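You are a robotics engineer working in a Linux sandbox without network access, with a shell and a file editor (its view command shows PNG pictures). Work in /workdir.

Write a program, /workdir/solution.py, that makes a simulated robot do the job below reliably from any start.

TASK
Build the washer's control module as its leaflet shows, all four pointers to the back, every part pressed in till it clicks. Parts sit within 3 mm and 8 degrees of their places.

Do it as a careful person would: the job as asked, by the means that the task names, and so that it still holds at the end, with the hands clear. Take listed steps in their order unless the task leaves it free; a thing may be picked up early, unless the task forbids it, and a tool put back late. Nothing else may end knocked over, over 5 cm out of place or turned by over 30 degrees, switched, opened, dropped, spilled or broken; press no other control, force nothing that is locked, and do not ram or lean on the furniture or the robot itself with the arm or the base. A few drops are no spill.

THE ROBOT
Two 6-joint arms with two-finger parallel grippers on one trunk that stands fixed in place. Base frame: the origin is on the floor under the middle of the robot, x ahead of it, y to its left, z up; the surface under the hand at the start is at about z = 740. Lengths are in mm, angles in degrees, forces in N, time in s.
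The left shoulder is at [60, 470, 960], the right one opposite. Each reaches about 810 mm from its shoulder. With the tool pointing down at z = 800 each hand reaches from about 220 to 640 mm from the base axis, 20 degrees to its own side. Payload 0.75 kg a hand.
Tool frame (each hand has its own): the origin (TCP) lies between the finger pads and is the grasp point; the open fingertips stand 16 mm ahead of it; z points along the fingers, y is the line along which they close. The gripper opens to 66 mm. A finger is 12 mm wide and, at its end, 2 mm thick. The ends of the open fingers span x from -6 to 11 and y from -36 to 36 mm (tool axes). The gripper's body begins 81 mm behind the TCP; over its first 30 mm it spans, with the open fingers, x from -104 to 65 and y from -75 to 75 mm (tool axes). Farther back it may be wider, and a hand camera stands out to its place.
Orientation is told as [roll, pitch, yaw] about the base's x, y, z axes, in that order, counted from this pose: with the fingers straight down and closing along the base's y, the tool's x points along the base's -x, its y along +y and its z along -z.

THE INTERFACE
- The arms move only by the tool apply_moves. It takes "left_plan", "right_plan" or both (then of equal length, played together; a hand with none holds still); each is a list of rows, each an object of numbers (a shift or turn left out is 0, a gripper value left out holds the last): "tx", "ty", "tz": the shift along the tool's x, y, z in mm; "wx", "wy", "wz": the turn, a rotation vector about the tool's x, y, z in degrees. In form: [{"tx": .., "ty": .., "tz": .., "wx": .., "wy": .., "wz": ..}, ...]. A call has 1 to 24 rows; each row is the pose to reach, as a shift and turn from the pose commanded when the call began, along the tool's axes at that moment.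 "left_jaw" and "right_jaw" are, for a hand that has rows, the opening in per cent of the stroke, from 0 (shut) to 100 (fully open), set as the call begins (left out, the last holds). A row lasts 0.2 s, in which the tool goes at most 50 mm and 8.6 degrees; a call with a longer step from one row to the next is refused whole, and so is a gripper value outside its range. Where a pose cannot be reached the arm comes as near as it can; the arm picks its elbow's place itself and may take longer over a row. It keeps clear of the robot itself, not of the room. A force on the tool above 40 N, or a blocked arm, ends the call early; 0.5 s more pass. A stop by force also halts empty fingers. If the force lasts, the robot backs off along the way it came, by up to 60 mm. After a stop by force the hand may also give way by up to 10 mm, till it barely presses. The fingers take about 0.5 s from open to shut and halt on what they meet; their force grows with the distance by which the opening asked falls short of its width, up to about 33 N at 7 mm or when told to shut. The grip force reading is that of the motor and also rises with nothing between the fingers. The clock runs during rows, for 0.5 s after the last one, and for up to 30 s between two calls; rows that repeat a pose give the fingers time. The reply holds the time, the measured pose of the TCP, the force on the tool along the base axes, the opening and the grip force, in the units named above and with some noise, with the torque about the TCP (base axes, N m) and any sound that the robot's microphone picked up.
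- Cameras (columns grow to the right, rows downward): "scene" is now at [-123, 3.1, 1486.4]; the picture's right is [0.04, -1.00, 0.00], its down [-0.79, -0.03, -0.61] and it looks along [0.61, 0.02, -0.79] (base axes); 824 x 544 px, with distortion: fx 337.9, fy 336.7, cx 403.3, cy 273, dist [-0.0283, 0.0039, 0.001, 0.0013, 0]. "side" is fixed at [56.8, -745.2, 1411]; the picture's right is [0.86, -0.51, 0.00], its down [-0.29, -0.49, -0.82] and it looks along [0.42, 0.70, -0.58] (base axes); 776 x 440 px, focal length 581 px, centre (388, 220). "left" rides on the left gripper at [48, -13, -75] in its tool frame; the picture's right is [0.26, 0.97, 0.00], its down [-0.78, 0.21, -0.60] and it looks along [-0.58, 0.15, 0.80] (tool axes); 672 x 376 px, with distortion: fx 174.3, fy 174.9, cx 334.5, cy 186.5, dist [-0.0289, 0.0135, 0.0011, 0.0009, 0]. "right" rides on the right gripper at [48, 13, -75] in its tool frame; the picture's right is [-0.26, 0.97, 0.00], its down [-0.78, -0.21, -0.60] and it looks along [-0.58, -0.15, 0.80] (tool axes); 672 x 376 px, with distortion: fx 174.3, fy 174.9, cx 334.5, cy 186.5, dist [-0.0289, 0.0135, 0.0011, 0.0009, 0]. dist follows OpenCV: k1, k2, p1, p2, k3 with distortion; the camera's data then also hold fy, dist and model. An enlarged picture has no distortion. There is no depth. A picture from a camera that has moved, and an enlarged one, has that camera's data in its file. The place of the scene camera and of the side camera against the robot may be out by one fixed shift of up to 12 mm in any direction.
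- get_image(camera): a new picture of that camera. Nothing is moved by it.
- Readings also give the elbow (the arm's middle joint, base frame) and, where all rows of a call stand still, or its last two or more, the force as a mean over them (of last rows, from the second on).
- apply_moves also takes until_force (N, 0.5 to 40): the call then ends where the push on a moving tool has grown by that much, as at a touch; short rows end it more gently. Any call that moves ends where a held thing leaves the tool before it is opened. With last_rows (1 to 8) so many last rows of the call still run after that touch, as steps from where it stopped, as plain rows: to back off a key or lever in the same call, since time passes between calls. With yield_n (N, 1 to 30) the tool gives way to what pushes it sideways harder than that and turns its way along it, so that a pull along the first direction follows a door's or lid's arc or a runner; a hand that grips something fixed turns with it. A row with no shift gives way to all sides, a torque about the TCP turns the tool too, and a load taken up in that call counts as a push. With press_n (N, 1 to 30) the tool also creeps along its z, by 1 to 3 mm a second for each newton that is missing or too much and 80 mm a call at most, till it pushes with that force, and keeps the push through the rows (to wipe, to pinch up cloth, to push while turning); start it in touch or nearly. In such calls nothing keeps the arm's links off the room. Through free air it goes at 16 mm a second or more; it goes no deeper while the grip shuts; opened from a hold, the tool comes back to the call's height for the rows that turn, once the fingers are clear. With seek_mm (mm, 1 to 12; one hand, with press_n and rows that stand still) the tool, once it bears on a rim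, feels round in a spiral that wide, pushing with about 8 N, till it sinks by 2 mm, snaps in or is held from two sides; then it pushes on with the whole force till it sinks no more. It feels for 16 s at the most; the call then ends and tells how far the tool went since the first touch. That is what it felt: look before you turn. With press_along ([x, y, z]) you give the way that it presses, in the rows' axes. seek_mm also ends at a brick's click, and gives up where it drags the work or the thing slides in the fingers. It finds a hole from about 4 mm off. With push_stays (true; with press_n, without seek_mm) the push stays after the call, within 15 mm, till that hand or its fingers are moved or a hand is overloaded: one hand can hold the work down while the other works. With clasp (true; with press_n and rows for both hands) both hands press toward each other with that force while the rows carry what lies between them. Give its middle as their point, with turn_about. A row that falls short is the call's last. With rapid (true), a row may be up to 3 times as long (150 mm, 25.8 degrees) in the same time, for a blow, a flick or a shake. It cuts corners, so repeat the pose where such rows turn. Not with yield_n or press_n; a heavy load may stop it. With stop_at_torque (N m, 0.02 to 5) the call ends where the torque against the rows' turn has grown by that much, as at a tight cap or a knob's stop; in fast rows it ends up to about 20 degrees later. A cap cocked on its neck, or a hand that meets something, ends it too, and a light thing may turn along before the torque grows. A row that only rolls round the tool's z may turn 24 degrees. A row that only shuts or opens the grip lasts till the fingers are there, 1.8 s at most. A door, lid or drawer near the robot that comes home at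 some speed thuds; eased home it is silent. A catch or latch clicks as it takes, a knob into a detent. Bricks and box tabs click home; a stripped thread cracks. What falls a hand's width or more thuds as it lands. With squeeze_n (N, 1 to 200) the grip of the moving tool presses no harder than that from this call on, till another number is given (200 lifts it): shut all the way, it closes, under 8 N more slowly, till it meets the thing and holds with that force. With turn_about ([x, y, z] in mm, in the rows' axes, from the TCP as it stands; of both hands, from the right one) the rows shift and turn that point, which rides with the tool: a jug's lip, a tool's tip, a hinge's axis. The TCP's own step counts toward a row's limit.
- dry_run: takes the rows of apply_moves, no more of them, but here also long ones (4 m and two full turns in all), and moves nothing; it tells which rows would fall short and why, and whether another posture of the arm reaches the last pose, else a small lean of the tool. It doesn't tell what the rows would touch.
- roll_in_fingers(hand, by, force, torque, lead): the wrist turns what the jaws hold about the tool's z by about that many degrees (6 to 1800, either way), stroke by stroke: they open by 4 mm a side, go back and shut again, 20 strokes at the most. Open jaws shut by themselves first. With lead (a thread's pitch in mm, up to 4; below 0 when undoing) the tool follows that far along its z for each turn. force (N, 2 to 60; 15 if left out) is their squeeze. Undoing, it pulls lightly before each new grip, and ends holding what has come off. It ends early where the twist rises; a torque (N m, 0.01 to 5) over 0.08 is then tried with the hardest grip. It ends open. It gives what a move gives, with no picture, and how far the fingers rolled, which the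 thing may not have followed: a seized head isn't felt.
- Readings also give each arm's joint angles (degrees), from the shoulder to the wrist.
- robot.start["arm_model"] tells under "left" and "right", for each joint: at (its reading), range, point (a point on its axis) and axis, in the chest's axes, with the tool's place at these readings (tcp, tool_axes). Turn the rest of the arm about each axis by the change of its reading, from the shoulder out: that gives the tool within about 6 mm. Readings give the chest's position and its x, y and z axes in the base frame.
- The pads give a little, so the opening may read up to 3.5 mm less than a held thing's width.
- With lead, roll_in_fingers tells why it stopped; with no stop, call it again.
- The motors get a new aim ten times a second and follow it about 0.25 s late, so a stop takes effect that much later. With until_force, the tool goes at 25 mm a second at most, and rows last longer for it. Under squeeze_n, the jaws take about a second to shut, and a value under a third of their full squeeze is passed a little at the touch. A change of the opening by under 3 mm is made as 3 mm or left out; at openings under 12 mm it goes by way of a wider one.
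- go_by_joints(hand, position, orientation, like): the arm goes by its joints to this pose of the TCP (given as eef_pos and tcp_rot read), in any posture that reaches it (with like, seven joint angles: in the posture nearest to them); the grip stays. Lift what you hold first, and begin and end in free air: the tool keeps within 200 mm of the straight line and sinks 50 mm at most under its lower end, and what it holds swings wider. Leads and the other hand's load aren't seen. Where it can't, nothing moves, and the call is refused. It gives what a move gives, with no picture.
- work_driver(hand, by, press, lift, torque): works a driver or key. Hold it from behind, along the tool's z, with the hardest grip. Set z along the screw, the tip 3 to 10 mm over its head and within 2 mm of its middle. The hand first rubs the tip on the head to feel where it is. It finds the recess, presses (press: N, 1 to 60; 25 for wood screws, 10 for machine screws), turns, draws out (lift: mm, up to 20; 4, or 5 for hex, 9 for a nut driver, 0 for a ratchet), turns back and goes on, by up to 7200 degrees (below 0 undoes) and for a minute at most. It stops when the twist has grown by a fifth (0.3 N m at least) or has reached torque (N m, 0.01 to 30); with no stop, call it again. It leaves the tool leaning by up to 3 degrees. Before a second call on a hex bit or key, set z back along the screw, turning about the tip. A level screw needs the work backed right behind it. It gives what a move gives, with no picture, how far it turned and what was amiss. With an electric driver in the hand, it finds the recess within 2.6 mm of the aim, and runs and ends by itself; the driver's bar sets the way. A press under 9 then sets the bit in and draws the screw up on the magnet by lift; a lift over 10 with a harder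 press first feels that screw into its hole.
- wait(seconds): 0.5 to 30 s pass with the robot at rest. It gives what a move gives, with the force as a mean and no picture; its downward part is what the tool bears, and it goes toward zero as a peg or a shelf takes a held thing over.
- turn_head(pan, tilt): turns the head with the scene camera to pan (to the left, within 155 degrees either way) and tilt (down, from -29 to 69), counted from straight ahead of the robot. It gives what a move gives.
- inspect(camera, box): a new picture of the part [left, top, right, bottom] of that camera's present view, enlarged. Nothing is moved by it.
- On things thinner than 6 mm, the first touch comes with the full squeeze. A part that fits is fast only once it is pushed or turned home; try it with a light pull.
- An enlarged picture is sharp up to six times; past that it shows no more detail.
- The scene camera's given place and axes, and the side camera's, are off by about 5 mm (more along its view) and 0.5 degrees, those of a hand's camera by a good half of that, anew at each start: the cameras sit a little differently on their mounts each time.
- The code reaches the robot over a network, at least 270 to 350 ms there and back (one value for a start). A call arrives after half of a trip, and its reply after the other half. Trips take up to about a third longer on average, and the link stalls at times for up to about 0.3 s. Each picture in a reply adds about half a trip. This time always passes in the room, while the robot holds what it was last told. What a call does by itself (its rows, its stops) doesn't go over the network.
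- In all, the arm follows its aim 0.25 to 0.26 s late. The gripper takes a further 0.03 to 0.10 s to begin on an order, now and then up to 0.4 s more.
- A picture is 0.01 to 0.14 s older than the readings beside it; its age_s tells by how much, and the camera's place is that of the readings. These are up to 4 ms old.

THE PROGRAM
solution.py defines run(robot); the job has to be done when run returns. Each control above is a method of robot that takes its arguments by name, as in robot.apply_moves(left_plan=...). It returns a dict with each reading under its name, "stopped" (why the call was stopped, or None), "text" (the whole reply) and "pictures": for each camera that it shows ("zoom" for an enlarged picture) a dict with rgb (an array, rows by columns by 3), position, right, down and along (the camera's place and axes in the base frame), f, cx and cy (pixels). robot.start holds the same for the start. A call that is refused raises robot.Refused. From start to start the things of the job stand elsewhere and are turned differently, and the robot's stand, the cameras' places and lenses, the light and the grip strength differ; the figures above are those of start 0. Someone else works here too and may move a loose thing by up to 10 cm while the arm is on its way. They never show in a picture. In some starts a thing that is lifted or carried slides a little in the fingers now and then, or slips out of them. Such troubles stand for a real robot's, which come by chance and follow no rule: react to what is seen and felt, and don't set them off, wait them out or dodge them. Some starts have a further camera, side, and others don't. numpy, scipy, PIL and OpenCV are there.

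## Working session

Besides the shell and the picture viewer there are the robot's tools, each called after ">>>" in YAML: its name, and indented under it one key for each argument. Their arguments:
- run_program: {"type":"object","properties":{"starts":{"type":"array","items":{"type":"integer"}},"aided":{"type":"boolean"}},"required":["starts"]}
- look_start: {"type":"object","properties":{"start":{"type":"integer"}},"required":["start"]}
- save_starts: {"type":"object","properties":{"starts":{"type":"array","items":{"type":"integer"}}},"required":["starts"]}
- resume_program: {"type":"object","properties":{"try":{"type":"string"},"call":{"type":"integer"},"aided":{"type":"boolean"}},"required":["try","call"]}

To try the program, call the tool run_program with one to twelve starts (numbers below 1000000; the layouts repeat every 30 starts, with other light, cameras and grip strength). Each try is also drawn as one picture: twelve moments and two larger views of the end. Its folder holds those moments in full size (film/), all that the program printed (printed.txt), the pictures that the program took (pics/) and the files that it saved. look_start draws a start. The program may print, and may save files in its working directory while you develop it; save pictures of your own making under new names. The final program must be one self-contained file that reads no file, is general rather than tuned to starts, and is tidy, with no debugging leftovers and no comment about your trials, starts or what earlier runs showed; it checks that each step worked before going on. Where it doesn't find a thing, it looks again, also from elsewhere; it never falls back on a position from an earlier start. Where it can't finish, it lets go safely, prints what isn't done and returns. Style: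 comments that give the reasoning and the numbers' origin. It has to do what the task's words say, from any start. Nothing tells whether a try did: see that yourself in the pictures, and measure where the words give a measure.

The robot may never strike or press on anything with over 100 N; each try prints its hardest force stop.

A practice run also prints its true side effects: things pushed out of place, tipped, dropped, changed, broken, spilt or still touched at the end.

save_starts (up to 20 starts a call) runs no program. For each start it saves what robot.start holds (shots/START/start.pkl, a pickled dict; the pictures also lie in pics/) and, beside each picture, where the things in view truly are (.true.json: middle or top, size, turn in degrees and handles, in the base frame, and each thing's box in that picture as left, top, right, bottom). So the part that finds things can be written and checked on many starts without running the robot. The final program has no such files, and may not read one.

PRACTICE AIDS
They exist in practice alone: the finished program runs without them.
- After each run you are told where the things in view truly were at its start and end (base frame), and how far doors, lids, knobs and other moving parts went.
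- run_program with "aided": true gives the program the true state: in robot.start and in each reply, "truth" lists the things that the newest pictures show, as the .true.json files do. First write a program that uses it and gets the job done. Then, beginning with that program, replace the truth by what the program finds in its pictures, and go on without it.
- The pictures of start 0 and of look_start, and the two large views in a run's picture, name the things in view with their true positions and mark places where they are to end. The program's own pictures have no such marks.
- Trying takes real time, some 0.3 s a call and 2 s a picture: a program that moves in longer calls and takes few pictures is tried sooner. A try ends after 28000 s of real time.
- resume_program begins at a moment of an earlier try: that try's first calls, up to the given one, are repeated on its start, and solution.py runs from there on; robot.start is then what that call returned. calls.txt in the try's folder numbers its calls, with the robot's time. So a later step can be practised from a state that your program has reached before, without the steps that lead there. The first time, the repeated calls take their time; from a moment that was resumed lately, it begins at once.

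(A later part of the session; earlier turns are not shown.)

```bash
cd /workdir; R=$(ls -d runs/* | tail -1); cat $R/printed.txt | cut -c1-170 | tr -s ' '
```

```text
[ 0.10 0.00 0.00 0.00 0.00 0.00] | [ -0.11 0.27 -0.00 0.21 0.22 0.41] [ 0.09 0.37 -0.00 -0.09 0.12 0.11] [479.90 131.50 847.50]
[ 0.20 0.00 0.00 0.00 0.00 0.00] | [ -0.01 0.27 -0.00 0.21 0.12 0.21] [ 0.09 0.37 -0.00 -0.09 0.12 0.21] [479.60 131.40 847.20]
[ 0.30 0.00 0.00 0.00 0.00 0.00] | [ 0.19 0.37 -0.00 0.21 0.22 0.11] [ 0.19 0.37 0.10 -0.09 0.12 0.31] [478.10 129.70 846.80]
[ 0.40 0.00 0.00 0.00 0.00 0.00] | [ 0.29 0.37 0.20 -0.49 0.02 0.61] [ 0.19 0.47 0.10 -0.19 0.12 0.31] [477.80 129.30 846.40]
[ 0.50 0.00 0.00 0.00 0.00 0.00] | [ 0.29 0.37 0.40 -0.69 -0.08 0.81] [ 0.29 0.47 0.10 -0.19 0.12 0.31] [477.10 129.70 845.80]
[ 0.60 0.00 0.00 0.00 0.00 0.00] | [ 0.39 0.37 0.40 -0.39 -0.28 0.51] [ 0.39 0.47 0.10 -0.19 0.12 0.31] [475.90 128.70 844.90]
[ 0.70 0.00 0.00 0.00 0.00 0.00] | [ 0.49 0.37 0.40 -0.19 -0.28 0.41] [ 0.59 0.47 0.10 -0.19 0.12 0.31] [475.30 128.30 844.20]
[ 0.80 0.00 0.00 0.00 0.00 0.00] | [ 0.59 0.37 0.50 -0.19 -0.28 0.41] [ 0.69 0.47 0.20 -0.09 -0.08 0.21] [474.20 127.30 844.10]
[ 0.70 0.00 0.00 0.00 0.00 0.00] | [ 0.59 0.37 0.40 -0.09 -0.28 0.21] [ 0.69 0.47 0.20 0.01 -0.08 0.01] [474.00 127.30 843.90]
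[ 0.60 0.00 0.00 0.00 0.00 0.00] | [ 0.59 0.47 0.40 -0.09 -0.28 0.21] [ 0.69 0.47 0.20 0.21 -0.18 -0.29] [474.10 127.20 843.90]
[ 0.50 0.00 0.00 0.00 0.00 0.00] | [ 0.59 0.47 0.40 0.01 -0.28 0.01] [ 0.69 0.57 0.20 0.21 -0.18 -0.39] [474.30 127.50 843.80]
[ 0.40 0.00 0.00 0.00 0.00 0.00] | [ 0.39 0.47 0.40 0.01 -0.38 0.01] [ 0.49 0.57 0.20 0.21 -0.18 -0.39] [475.60 128.60 843.80]
[ 0.30 0.00 0.00 0.00 0.00 0.00] | [ 0.39 0.47 0.30 0.01 -0.28 -0.19] [ 0.49 0.57 0.20 -0.19 -0.18 0.51] [475.70 128.70 843.80]
[ 0.20 0.00 0.00 0.00 0.00 0.00] | [ 0.29 0.47 0.30 0.01 -0.28 -0.19] [ 0.39 0.57 0.20 -0.09 -0.18 0.21] [475.90 128.80 843.90]
[ 0.10 0.00 0.00 0.00 0.00 0.00] | [ 0.29 0.47 0.30 0.11 0.12 -0.19] [ 0.29 0.57 0.30 -0.09 -0.18 0.21] [476.00 130.30 843.70]
[ 0.00 0.00 0.00 0.00 0.00 0.00] | [ 0.19 0.57 0.30 0.11 0.12 -0.29] [ 0.09 0.57 0.30 -0.09 -0.18 0.01] [476.50 131.00 843.80]

[ 0.00 0.00 0.20 0.00 0.00 0.00] | [ 0.19 0.57 0.20 0.11 0.22 -0.09] [ 0.09 0.57 0.60 -0.39 -0.28 0.31] [476.70 130.90 843.90]
[ 0.00 0.00 0.40 0.00 0.00 0.00] | [ 0.19 0.57 0.40 0.01 0.02 0.21] [ 0.09 0.57 0.70 -0.29 -0.28 0.01] [476.00 131.40 842.50]
[ 0.00 0.00 0.60 0.00 0.00 0.00] | [ 0.09 0.57 0.80 0.11 -0.18 0.21] [ 0.09 0.57 0.70 -0.29 -0.28 0.11] [475.70 133.40 840.40]
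[ 0.00 0.00 0.80 0.00 0.00 0.00] | [ 0.09 0.57 0.90 -0.19 -0.18 0.41] [ 0.09 0.57 0.90 -0.69 -0.28 0.61] [475.80 133.80 840.20]
[ 0.00 0.00 1.00 0.00 0.00 0.00] | [ 0.09 0.57 1.20 0.41 -0.18 -0.29] [ 0.09 0.67 1.00 0.11 -0.28 -0.39] [473.40 135.30 837.60]
[ 0.00 0.00 1.20 0.00 0.00 0.00] | [ 0.09 0.57 1.20 0.31 -0.18 -0.09] [ -0.01 0.67 1.00 -0.09 -0.28 -0.09] [473.40 135.60 837.30]
[ 0.00 0.00 1.40 0.00 0.00 0.00] | [ -0.01 0.57 1.60 -0.09 -0.28 0.31] [ -0.01 0.67 1.50 -0.49 -0.28 0.41] [473.00 137.50 835.60]
[ 0.00 0.00 1.60 0.00 0.00 0.00] | [ -0.01 0.67 1.90 -0.29 -0.28 0.61] [ -0.01 0.67 1.50 0.31 -0.28 -0.59] [472.10 138.90 834.30]
[ 0.00 0.00 1.40 0.00 0.00 0.00] | [ -0.01 0.67 2.00 -0.29 -0.08 0.61] [ -0.01 0.67 1.50 0.41 -0.18 -0.19] [472.10 139.40 834.20]
[ 0.00 0.00 1.20 0.00 0.00 0.00] | [ -0.01 0.67 1.80 0.11 0.02 0.01] [ -0.01 0.67 1.50 0.41 -0.08 -0.19] [472.00 139.30 834.30]
[ 0.00 0.00 1.00 0.00 0.00 0.00] | [ -0.01 0.67 1.60 0.21 -0.08 0.11] [ -0.01 0.67 1.40 0.61 -0.08 -0.39] [472.70 138.30 835.00]
[ 0.00 0.00 0.80 0.00 0.00 0.00] | [ -0.01 0.67 1.50 0.21 -0.08 0.11] [ -0.01 0.67 1.40 0.11 -0.08 -0.09] [472.90 138.00 835.30]
[ 0.00 0.00 0.60 0.00 0.00 0.00] | [ -0.01 0.67 0.90 0.71 0.02 -0.49] [ -0.01 0.67 1.20 0.41 -0.08 -0.49] [474.20 135.80 837.80]
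[ 0.00 0.00 0.40 0.00 0.00 0.00] | [ -0.01 0.67 0.90 -0.19 0.12 0.51] [ -0.01 0.77 1.10 0.21 -0.08 -0.39] [476.00 135.50 839.10]
[ 0.00 0.00 0.20 0.00 0.00 0.00] | [ -0.01 0.67 0.80 0.41 0.02 -0.29] [ -0.01 0.77 0.60 0.31 -0.08 -0.59] [475.30 134.90 839.00]
[ 0.00 0.00 0.00 0.00 0.00 0.00] | [ -0.01 0.67 0.40 0.51 0.02 -0.29] [ -0.01 0.77 0.50 0.21 -0.08 -0.59] [476.50 133.30 840.50]

[ 0.00 0.00 0.00 0.20 0.00 0.00] | [ -0.01 0.67 0.40 0.51 0.02 -0.29] [ -0.01 0.77 0.30 0.81 -0.08 -0.59] [476.80 133.00 840.80]
[ 0.00 0.00 0.00 0.40 0.00 0.00] | [ -0.01 0.77 0.30 0.51 0.02 -0.29] [ -0.01 0.77 0.30 1.01 -0.08 -0.49] [476.90 132.80 840.90]
[ 0.00 0.00 0.00 0.60 0.00 0.00] | [ -0.01 0.77 0.30 0.51 0.02 -0.29] [ -0.01 0.77 0.20 1.01 0.02 -0.59] [476.80 132.80 841.20]
[ 0.00 0.00 0.00 0.80 0.00 0.00] | [ -0.01 0.77 0.30 1.11 0.02 -0.69] [ -0.01 0.77 0.20 0.71 -0.08 -0.29] [475.90 132.90 840.20]
[ 0.00 0.00 0.00 1.00 0.00 0.00] | [ -0.01 0.77 0.30 0.71 0.02 0.61] [ -0.01 0.77 0.20 0.81 -0.08 -0.29] [476.70 132.80 840.40]
[ 0.00 0.00 0.00 1.20 0.00 0.00] | [ -0.01 0.77 0.30 0.61 0.02 0.71] [ -0.01 0.77 0.20 0.81 -0.08 0.41] [476.70 132.90 840.30]
[ 0.00 0.00 0.00 1.40 0.00 0.00] | [ -0.01 0.77 0.40 1.01 0.02 0.61] [ -0.01 0.77 0.20 1.11 -0.08 0.31] [475.80 132.90 839.90]
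[ 0.00 0.00 0.00 1.60 0.00 0.00] | [ -0.01 0.77 0.40 1.11 -0.08 0.61] [ -0.01 0.77 0.20 1.61 0.02 -0.09] [475.70 132.70 839.70]
[ 0.00 0.00 0.00 1.40 0.00 0.00] | [ -0.01 0.77 0.40 1.11 -0.08 0.61] [ -0.01 0.87 0.20 1.61 0.02 -0.09] [475.60 132.80 839.50]
[ 0.00 0.00 0.00 1.20 0.00 0.00] | [ -0.01 0.77 0.40 1.21 -0.08 0.01] [ -0.01 0.87 0.20 1.61 0.02 -0.09] [475.50 132.80 839.10]
[ 0.00 0.00 0.00 1.00 0.00 0.00] | [ -0.01 0.77 0.40 1.11 -0.08 0.21] [ -0.01 0.87 0.20 1.51 0.02 -0.29] [475.60 132.80 839.00]
[ 0.00 0.00 0.00 0.80 0.00 0.00] | [ -0.01 0.77 0.40 1.11 -0.08 0.21] [ -0.01 0.87 0.20 1.51 0.02 -0.39] [475.70 132.70 839.10]
[ 0.00 0.00 0.00 0.60 0.00 0.00] | [ -0.01 0.77 0.40 0.11 -0.18 0.71] [ -0.01 0.87 0.20 0.31 -0.08 0.21] [477.20 132.20 840.20]
[ 0.00 0.00 0.00 0.40 0.00 0.00] | [ -0.01 0.87 0.40 0.11 -0.28 0.71] [ -0.01 0.87 0.20 0.31 -0.08 0.21] [477.10 132.20 840.00]
[ 0.00 0.00 0.00 0.20 0.00 0.00] | [ -0.01 0.87 0.40 0.21 -0.28 0.01] [ -0.01 0.87 0.30 0.31 -0.08 0.21] [476.90 132.30 839.70]
[ 0.00 0.00 0.00 0.00 0.00 0.00] | [ -0.01 0.87 0.40 0.31 -0.28 0.01] [ -0.01 0.87 0.30 0.11 -0.08 0.01] [477.00 132.30 839.70]

[ 0.00 0.00 0.00 0.00 0.20 0.00] | [ -0.11 0.87 0.40 0.01 -0.28 0.21] [ -0.01 0.87 0.30 0.01 -0.08 0.01] [477.80 132.60 840.40]
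[ 0.00 0.00 0.00 0.00 0.40 0.00] | [ -0.11 0.87 0.40 -0.29 -0.08 0.11] [ -0.01 0.87 0.30 -0.19 0.02 0.01] [478.30 133.20 840.50]
[ 0.00 0.00 0.00 0.00 0.60 0.00] | [ -0.11 0.87 0.40 0.11 0.52 0.01] [ -0.01 0.87 0.30 -0.19 0.52 0.31] [477.70 135.30 840.30]
[ 0.00 0.00 0.00 0.00 0.80 0.00] | [ -0.11 0.87 0.40 0.11 0.52 0.01] [ -0.01 0.87 0.30 -0.29 0.52 0.41] [477.70 135.40 840.20]
[ 0.00 0.00 0.00 0.00 1.00 0.00] | [ -0.11 0.87 0.40 0.11 0.52 0.01] [ -0.01 0.87 0.30 -0.39 0.52 0.61] [477.70 135.40 840.10]
[ 0.00 0.00 0.00 0.00 1.20 0.00] | [ -0.11 0.87 0.40 0.11 0.52 0.01] [ -0.01 0.87 0.30 0.11 0.92 -0.19] [477.60 135.60 839.90]
[ 0.00 0.00 0.00 0.00 1.40 0.00] | [ -0.01 0.87 0.40 0.21 1.42 0.01] [ -0.01 0.87 0.30 0.21 0.92 -0.19] [477.20 138.60 839.90]
[ 0.00 0.00 0.00 0.00 1.60 0.00] | [ -0.01 0.87 0.40 0.31 1.42 -0.19] [ -0.01 0.87 0.30 0.11 1.52 0.01] [477.10 138.50 839.80]
[ 0.00 0.00 0.00 0.00 1.40 0.00] | [ -0.01 0.87 0.40 0.31 1.42 -0.19] [ -0.01 0.97 0.30 0.11 1.52 0.01] [477.10 138.30 839.90]
[ 0.00 0.00 0.00 0.00 1.20 0.00] | [ -0.01 0.87 0.30 0.31 1.42 -0.19] [ -0.01 0.97 0.30 0.11 1.32 -0.09] [477.20 138.20 839.90]
[ 0.00 0.00 0.00 0.00 1.00 0.00] | [ -0.01 0.87 0.30 0.11 1.12 0.01] [ -0.01 0.97 0.30 0.01 1.22 -0.09] [477.60 136.90 840.00]
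[ 0.00 0.00 0.00 0.00 0.80 0.00] | [ -0.01 0.87 0.30 0.11 1.02 0.11] [ -0.01 0.97 0.40 -0.19 1.02 0.41] [477.60 136.80 840.00]
[ 0.00 0.00 0.00 0.00 0.60 0.00] | [ -0.01 0.87 0.30 -0.19 0.62 0.41] [ -0.01 0.97 0.30 0.11 1.02 -0.19] [478.00 135.30 840.50]
[ 0.00 0.00 0.00 0.00 0.40 0.00] | [ -0.01 0.97 0.30 -0.29 0.52 0.41] [ -0.01 0.97 0.30 -0.19 0.52 0.01] [478.10 134.60 840.40]
[ 0.00 0.00 0.00 0.00 0.20 0.00] | [ -0.01 0.97 0.30 -0.29 0.52 0.41] [ -0.01 0.97 0.30 -0.19 0.42 0.11] [478.10 134.50 840.40]
[ 0.00 0.00 0.00 0.00 0.00 0.00] | [ -0.01 0.97 0.30 -0.09 -0.18 0.31] [ -0.01 0.97 0.30 0.21 0.02 -0.39] [477.60 131.90 840.10]

[ 0.00 0.00 0.00 0.00 0.00 0.20] | [ -0.01 0.97 0.30 -0.09 -0.18 0.31] [ -0.01 0.97 0.30 0.21 0.02 -0.39] [477.70 131.90 840.00]
[ 0.00 0.00 0.00 0.00 0.00 0.40] | [ -0.01 0.97 0.30 -0.09 -0.18 0.31] [ -0.01 0.97 0.30 0.21 0.02 0.31] [477.70 131.90 839.90]
[ 0.00 0.00 0.00 0.00 0.00 0.60] | [ -0.01 0.97 0.30 0.01 0.12 0.41] [ -0.01 0.97 0.30 0.11 0.02 0.51] [477.70 133.10 839.80]
[ 0.00 0.00 0.00 0.00 0.00 0.80] | [ -0.01 0.97 0.20 0.01 0.12 0.41] [ -0.01 0.97 0.30 0.11 0.02 0.51] [477.80 133.10 839.90]
[ 0.00 0.00 0.00 0.00 0.00 1.00] | [ -0.01 0.97 0.20 -0.09 0.12 1.11] [ -0.01 0.97 0.30 0.11 0.02 0.51] [478.00 133.00 840.00]
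[ 0.00 0.00 0.00 0.00 0.00 1.20] | [ -0.01 0.97 0.20 -0.09 0.12 1.21] [ -0.01 0.97 0.30 -0.09 -0.08 1.41] [478.00 132.90 840.10]
[ 0.00 0.00 0.00 0.00 0.00 1.40] | [ -0.01 0.97 0.20 -0.49 -0.18 1.91] [ -0.01 0.97 0.30 -0.09 -0.08 1.41] [478.50 131.80 840.40]
[ 0.00 0.00 0.00 0.00 0.00 1.60] | [ -0.01 0.97 0.30 -0.49 -0.18 1.91] [ -0.01 0.97 0.30 -0.09 -0.08 1.41] [478.40 132.00 840.20]
[ 0.00 0.00 0.00 0.00 0.00 1.40] | [ -0.01 0.97 0.30 -0.49 -0.18 2.01] [ -0.01 0.97 0.30 -0.19 -0.08 1.51] [478.20 132.20 840.00]
[ 0.00 0.00 0.00 0.00 0.00 1.20] | [ -0.01 0.97 0.30 -0.59 -0.18 2.01] [ -0.01 0.97 0.40 -0.19 -0.08 1.51] [478.10 132.50 839.80]
[ 0.00 0.00 0.00 0.00 0.00 1.00] | [ -0.01 0.97 0.30 -0.19 -0.18 1.01] [ -0.01 0.97 0.40 -0.19 -0.08 1.51] [477.50 132.60 839.40]
[ 0.00 0.00 0.00 0.00 0.00 0.80] | [ -0.01 0.97 0.30 -0.09 -0.18 1.01] [ -0.01 0.97 0.40 -0.09 -0.18 1.21] [477.50 132.60 839.40]
[ 0.00 0.00 0.00 0.00 0.00 0.60] | [ -0.01 0.97 0.30 -0.09 -0.08 1.01] [ -0.01 0.97 0.40 -0.09 -0.18 0.71] [477.60 132.60 839.40]
[ 0.00 0.00 0.00 0.00 0.00 0.40] | [ -0.01 0.97 0.30 0.01 -0.18 0.51] [ -0.01 0.97 0.40 -0.09 -0.18 0.71] [477.40 132.40 839.30]
[ 0.00 0.00 0.00 0.00 0.00 0.20] | [ -0.01 0.97 0.30 0.11 -0.08 0.51] [ -0.01 0.97 0.30 -0.09 -0.18 0.71] [477.40 132.40 839.40]
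[ 0.00 0.00 0.00 0.00 0.00 0.00] | [ -0.01 0.97 0.20 0.01 -0.18 0.21] [ -0.01 0.97 0.30 -0.09 -0.18 0.11] [477.50 132.20 839.40]
```

```bash
cd /workdir; ls; ls src runs; cat dev.py
```

```text
all.txt
ba.py
ba2.py
cal.py
core.py
dev.py
exp.py
fr.py
grip.py
lst.py
meas.py
mont.py
pics
runs
shots
solution.py
src
start0
tmp
runs:
002_start1
003_start0
004_start0
005_start0
006_start0
007_start2

src:
a_geo.py
b_shape.py
d_view.py
import numpy as np, cv2, pickle, os
from scipy.spatial.transform import Rotation as Rot
R0=np.diag([-1.,1,-1])
def rpy2R(a): return Rot.from_euler('xyz',a,degrees=True).as_matrix()@R0
def R2rpy(R): return Rot.from_matrix(R@R0).as_euler('xyz',degrees=True)
def rv(v): return Rot.from_rotvec(np.radians(v)).as_matrix()
def lg(R): return np.degrees(Rot.from_matrix(R).as_rotvec())
def T_(R,p):
    T=np.eye(4);T[:3,:3]=R;T[:3,3]=p;return T
def inv(T): return T_(T[:3,:3].T,-T[:3,:3].T@T[:3,3])
def tool(p,az=0,tilt=0,roll=0):
    "tool pointing down, leaned by tilt toward azimuth az; roll 0: hand camera on the low/near side"
    return T_(rv([0,0,az])@rv([0,-tilt,0])@R0@rv([0,0,roll]),p)
class D:
    def __init__(s,robot):
        s.r=robot; s.last=robot.start; s.n=0
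        s.cmd={h:s.pose(h) for h in('left','right')}
        s.log=[]
    def pose(s,h): return T_(rpy2R(s.last[h+'_tcp_rot']),s.last[h+'_eef_pos'])
    def show(s,h,tag=''):
        r=s.last;e=inv(s.cmd[h])@s.pose(h)
        print(tag,h,'t',r['clock'],'p',r[h+'_eef_pos'],r[h+'_tcp_rot'],'err',np.round(s.pose(h)[:3,3]-s.cmd[h][:3,3],1),np.round(lg(e[:3,:3]),1),'F',r[h+'_contact_force'],'op',r[h+'_opening'],r[h+'_grasp_force'],'q',r[h+'_joint angles'],r['stopped'])
    def rows(s,h,T,step=40,ang=7,hold=0):
        d=inv(s.cmd[h])@T; w=lg(d[:3,:3]); t=d[:3,3]
        n=int(max(1,np.ceil(np.linalg.norm(t)/step),np.ceil(np.linalg.norm(w)/ang)))
        return t,w,n
    def move(s,h,T,step=40,ang=7,hold=0,jaw=None,**kw):
        while True:
            t,w,n=s.rows(h,T,step,ang)
            m=min(n,24-hold)
            rows=[dict(zip(('tx','ty','tz','wx','wy','wz'),map(float,np.r_[t,w]*(i+1)/n))) for i in range(m)]
            rows+=rows[-1:]*hold
            a={h+'_plan':rows}
            if jaw is not None: a[h+'_jaw']=jaw
            s.last=s.r.apply_moves(**a,**kw)
            s.cmd[h]=s.cmd[h]@T_(rv(w*m/n),t*m/n)
            if s.last['stopped']: 
                print('STOP',s.last['text']); s.cmd[h]=s.pose(h); break
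            if m==n: break
        return s.last
    def zoom(s,cam,box,name=None):
        r=s.r.inspect(camera=cam,box=[int(b) for b in box]); p=r['pictures']['zoom']
        s.keep(p,name,cam); return p
    def image(s,cam,name=None):
        r=s.r.get_image(camera=cam); p=r['pictures'][cam]; s.keep(p,name,cam); return p
    def keep(s,p,name,cam):
        s.n+=1
        name=name or f'im{s.n:03d}'
        cv2.imwrite(name+'.png',p['rgb'][...,::-1])
        q={k:v for k,v in p.items() if k!='rgb'}; q['cam']=cam
        q['read']={k:v for k,v in s.last.items() if k not in('pictures','text')}
        pickle.dump(q,open(name+'.pkl','wb'))
SIDE={'left':-1,'right':1}
LT=np.array([[0,0,1.],[0,1,0],[-1,0,0]])
def fk(h,q):
    s=SIDE[h]
    R=rv([0,0,s*q[0]])@rv([0,q[1],0]); p=np.array([60,-470*s,960.])+R@[59.55,0,300]
    R=R@rv([0,q[3]-90,0]); p=p+R@[300,0,0]
    R=R@rv([s*q[4],0,0])@rv([0,q[5],0])@rv([s*q[6],0,0])
    return T_(R@LT,p+R@[200,0,0])
LIM=np.array([[-175,175],[-104,70],[0,0],[2,178],[-175,175],[-105,126],[-175,175.]])
def ik(h,T,flip=False):
    s=SIDE[h]; w=T[:3,3]-200*T[:3,2]-[60,-470*s,960]
    a=np.degrees(np.arctan2(w[1],w[0])); r=np.hypot(w[0],w[1]); d=np.linalg.norm(w); L=np.hypot(59.55,300); off=np.degrees(np.arctan2(59.55,300))
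    c=(d*d-L*L-300**2)/(2*L*300)
    if abs(c)>1: return None
    e=np.arccos(c); up=np.degrees(np.arctan2(r,w[2])-np.arctan2(300*np.sin(e),L+300*np.cos(e)))
    q2=up-off; q4=np.degrees(e)+off
    M=(rv([0,0,a])@rv([0,q2+q4-90,0])).T@T[:3,:3]@LT.T
    x1,y,x2=Rot.from_matrix(M).as_euler('XYX',degrees=True)
    if flip: x1,y,x2=(x1+360)%360-180,-y,(x2+360)%360-180
    return np.array([s*a,q2,0,q4,s*x1,y,s*x2])
def ok(q): return q is not None and (q>=LIM[:,0]).all() and (q<=LIM[:,1]).all()
CAMP={'left':np.array([48,-13,-75.]),'right':np.array([48,13,-75.])}
def lookpose(h,P,az,tilt,dist,roll=0,off=8):
    T=tool([0,0,0],az,tilt,roll); d=T[:3,:3]@np.array([-np.sin(np.radians(off)),0,np.cos(np.radians(off))])
    T[:3,3]=np.array(P)-dist*d-T[:3,:3]@CAMP[h]; return T
def proj(p,P):
    d=np.asarray(P,float)-p['position']; z=d@p['along']; x=d@p['right']/z; y=d@p['down']/z
    if 'dist' in p:
        k1,k2,p1,p2,k3=p['dist']; r2=x*x+y*y; f=1+k1*r2+k2*r2*r2+k3*r2**3
        x,y=x*f+2*p1*x*y+p2*(r2+2*x*x),y*f+p1*(r2+2*y*y)+2*p2*x*y
    return np.stack([p['f']*x+p['cx'],p.get('fy',p['f'])*y+p['cy']],-1)
def zat(d,h,P,zoom,name):
    p0=d.r.start['pictures'][h]; T0=T_(rpy2R(d.r.start[h+'_tcp_rot']),d.r.start[h+'_eef_pos']); M=d.pose(h)@inv(T0)
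    p=dict(p0); p['position']=M[:3,:3]@p0['position']+M[:3,3]
    for k in('right','down','along'): p[k]=M[:3,:3]@p0[k]
    u,v=proj(p,P); w,hh=336/zoom,188/zoom
    u=np.clip(u,w,672-w); v=np.clip(v,hh,376-hh)
    return d.zoom(h,[u-w,v-hh,u+w,v+hh],name)
def goto(d,h,T,jaw=None):
    q=ik(h,T)
    if not ok(q): print('UNREACH',h,T[:3,3],q); return False
    d.move(h,T,hold=2,jaw=jaw); return True
```

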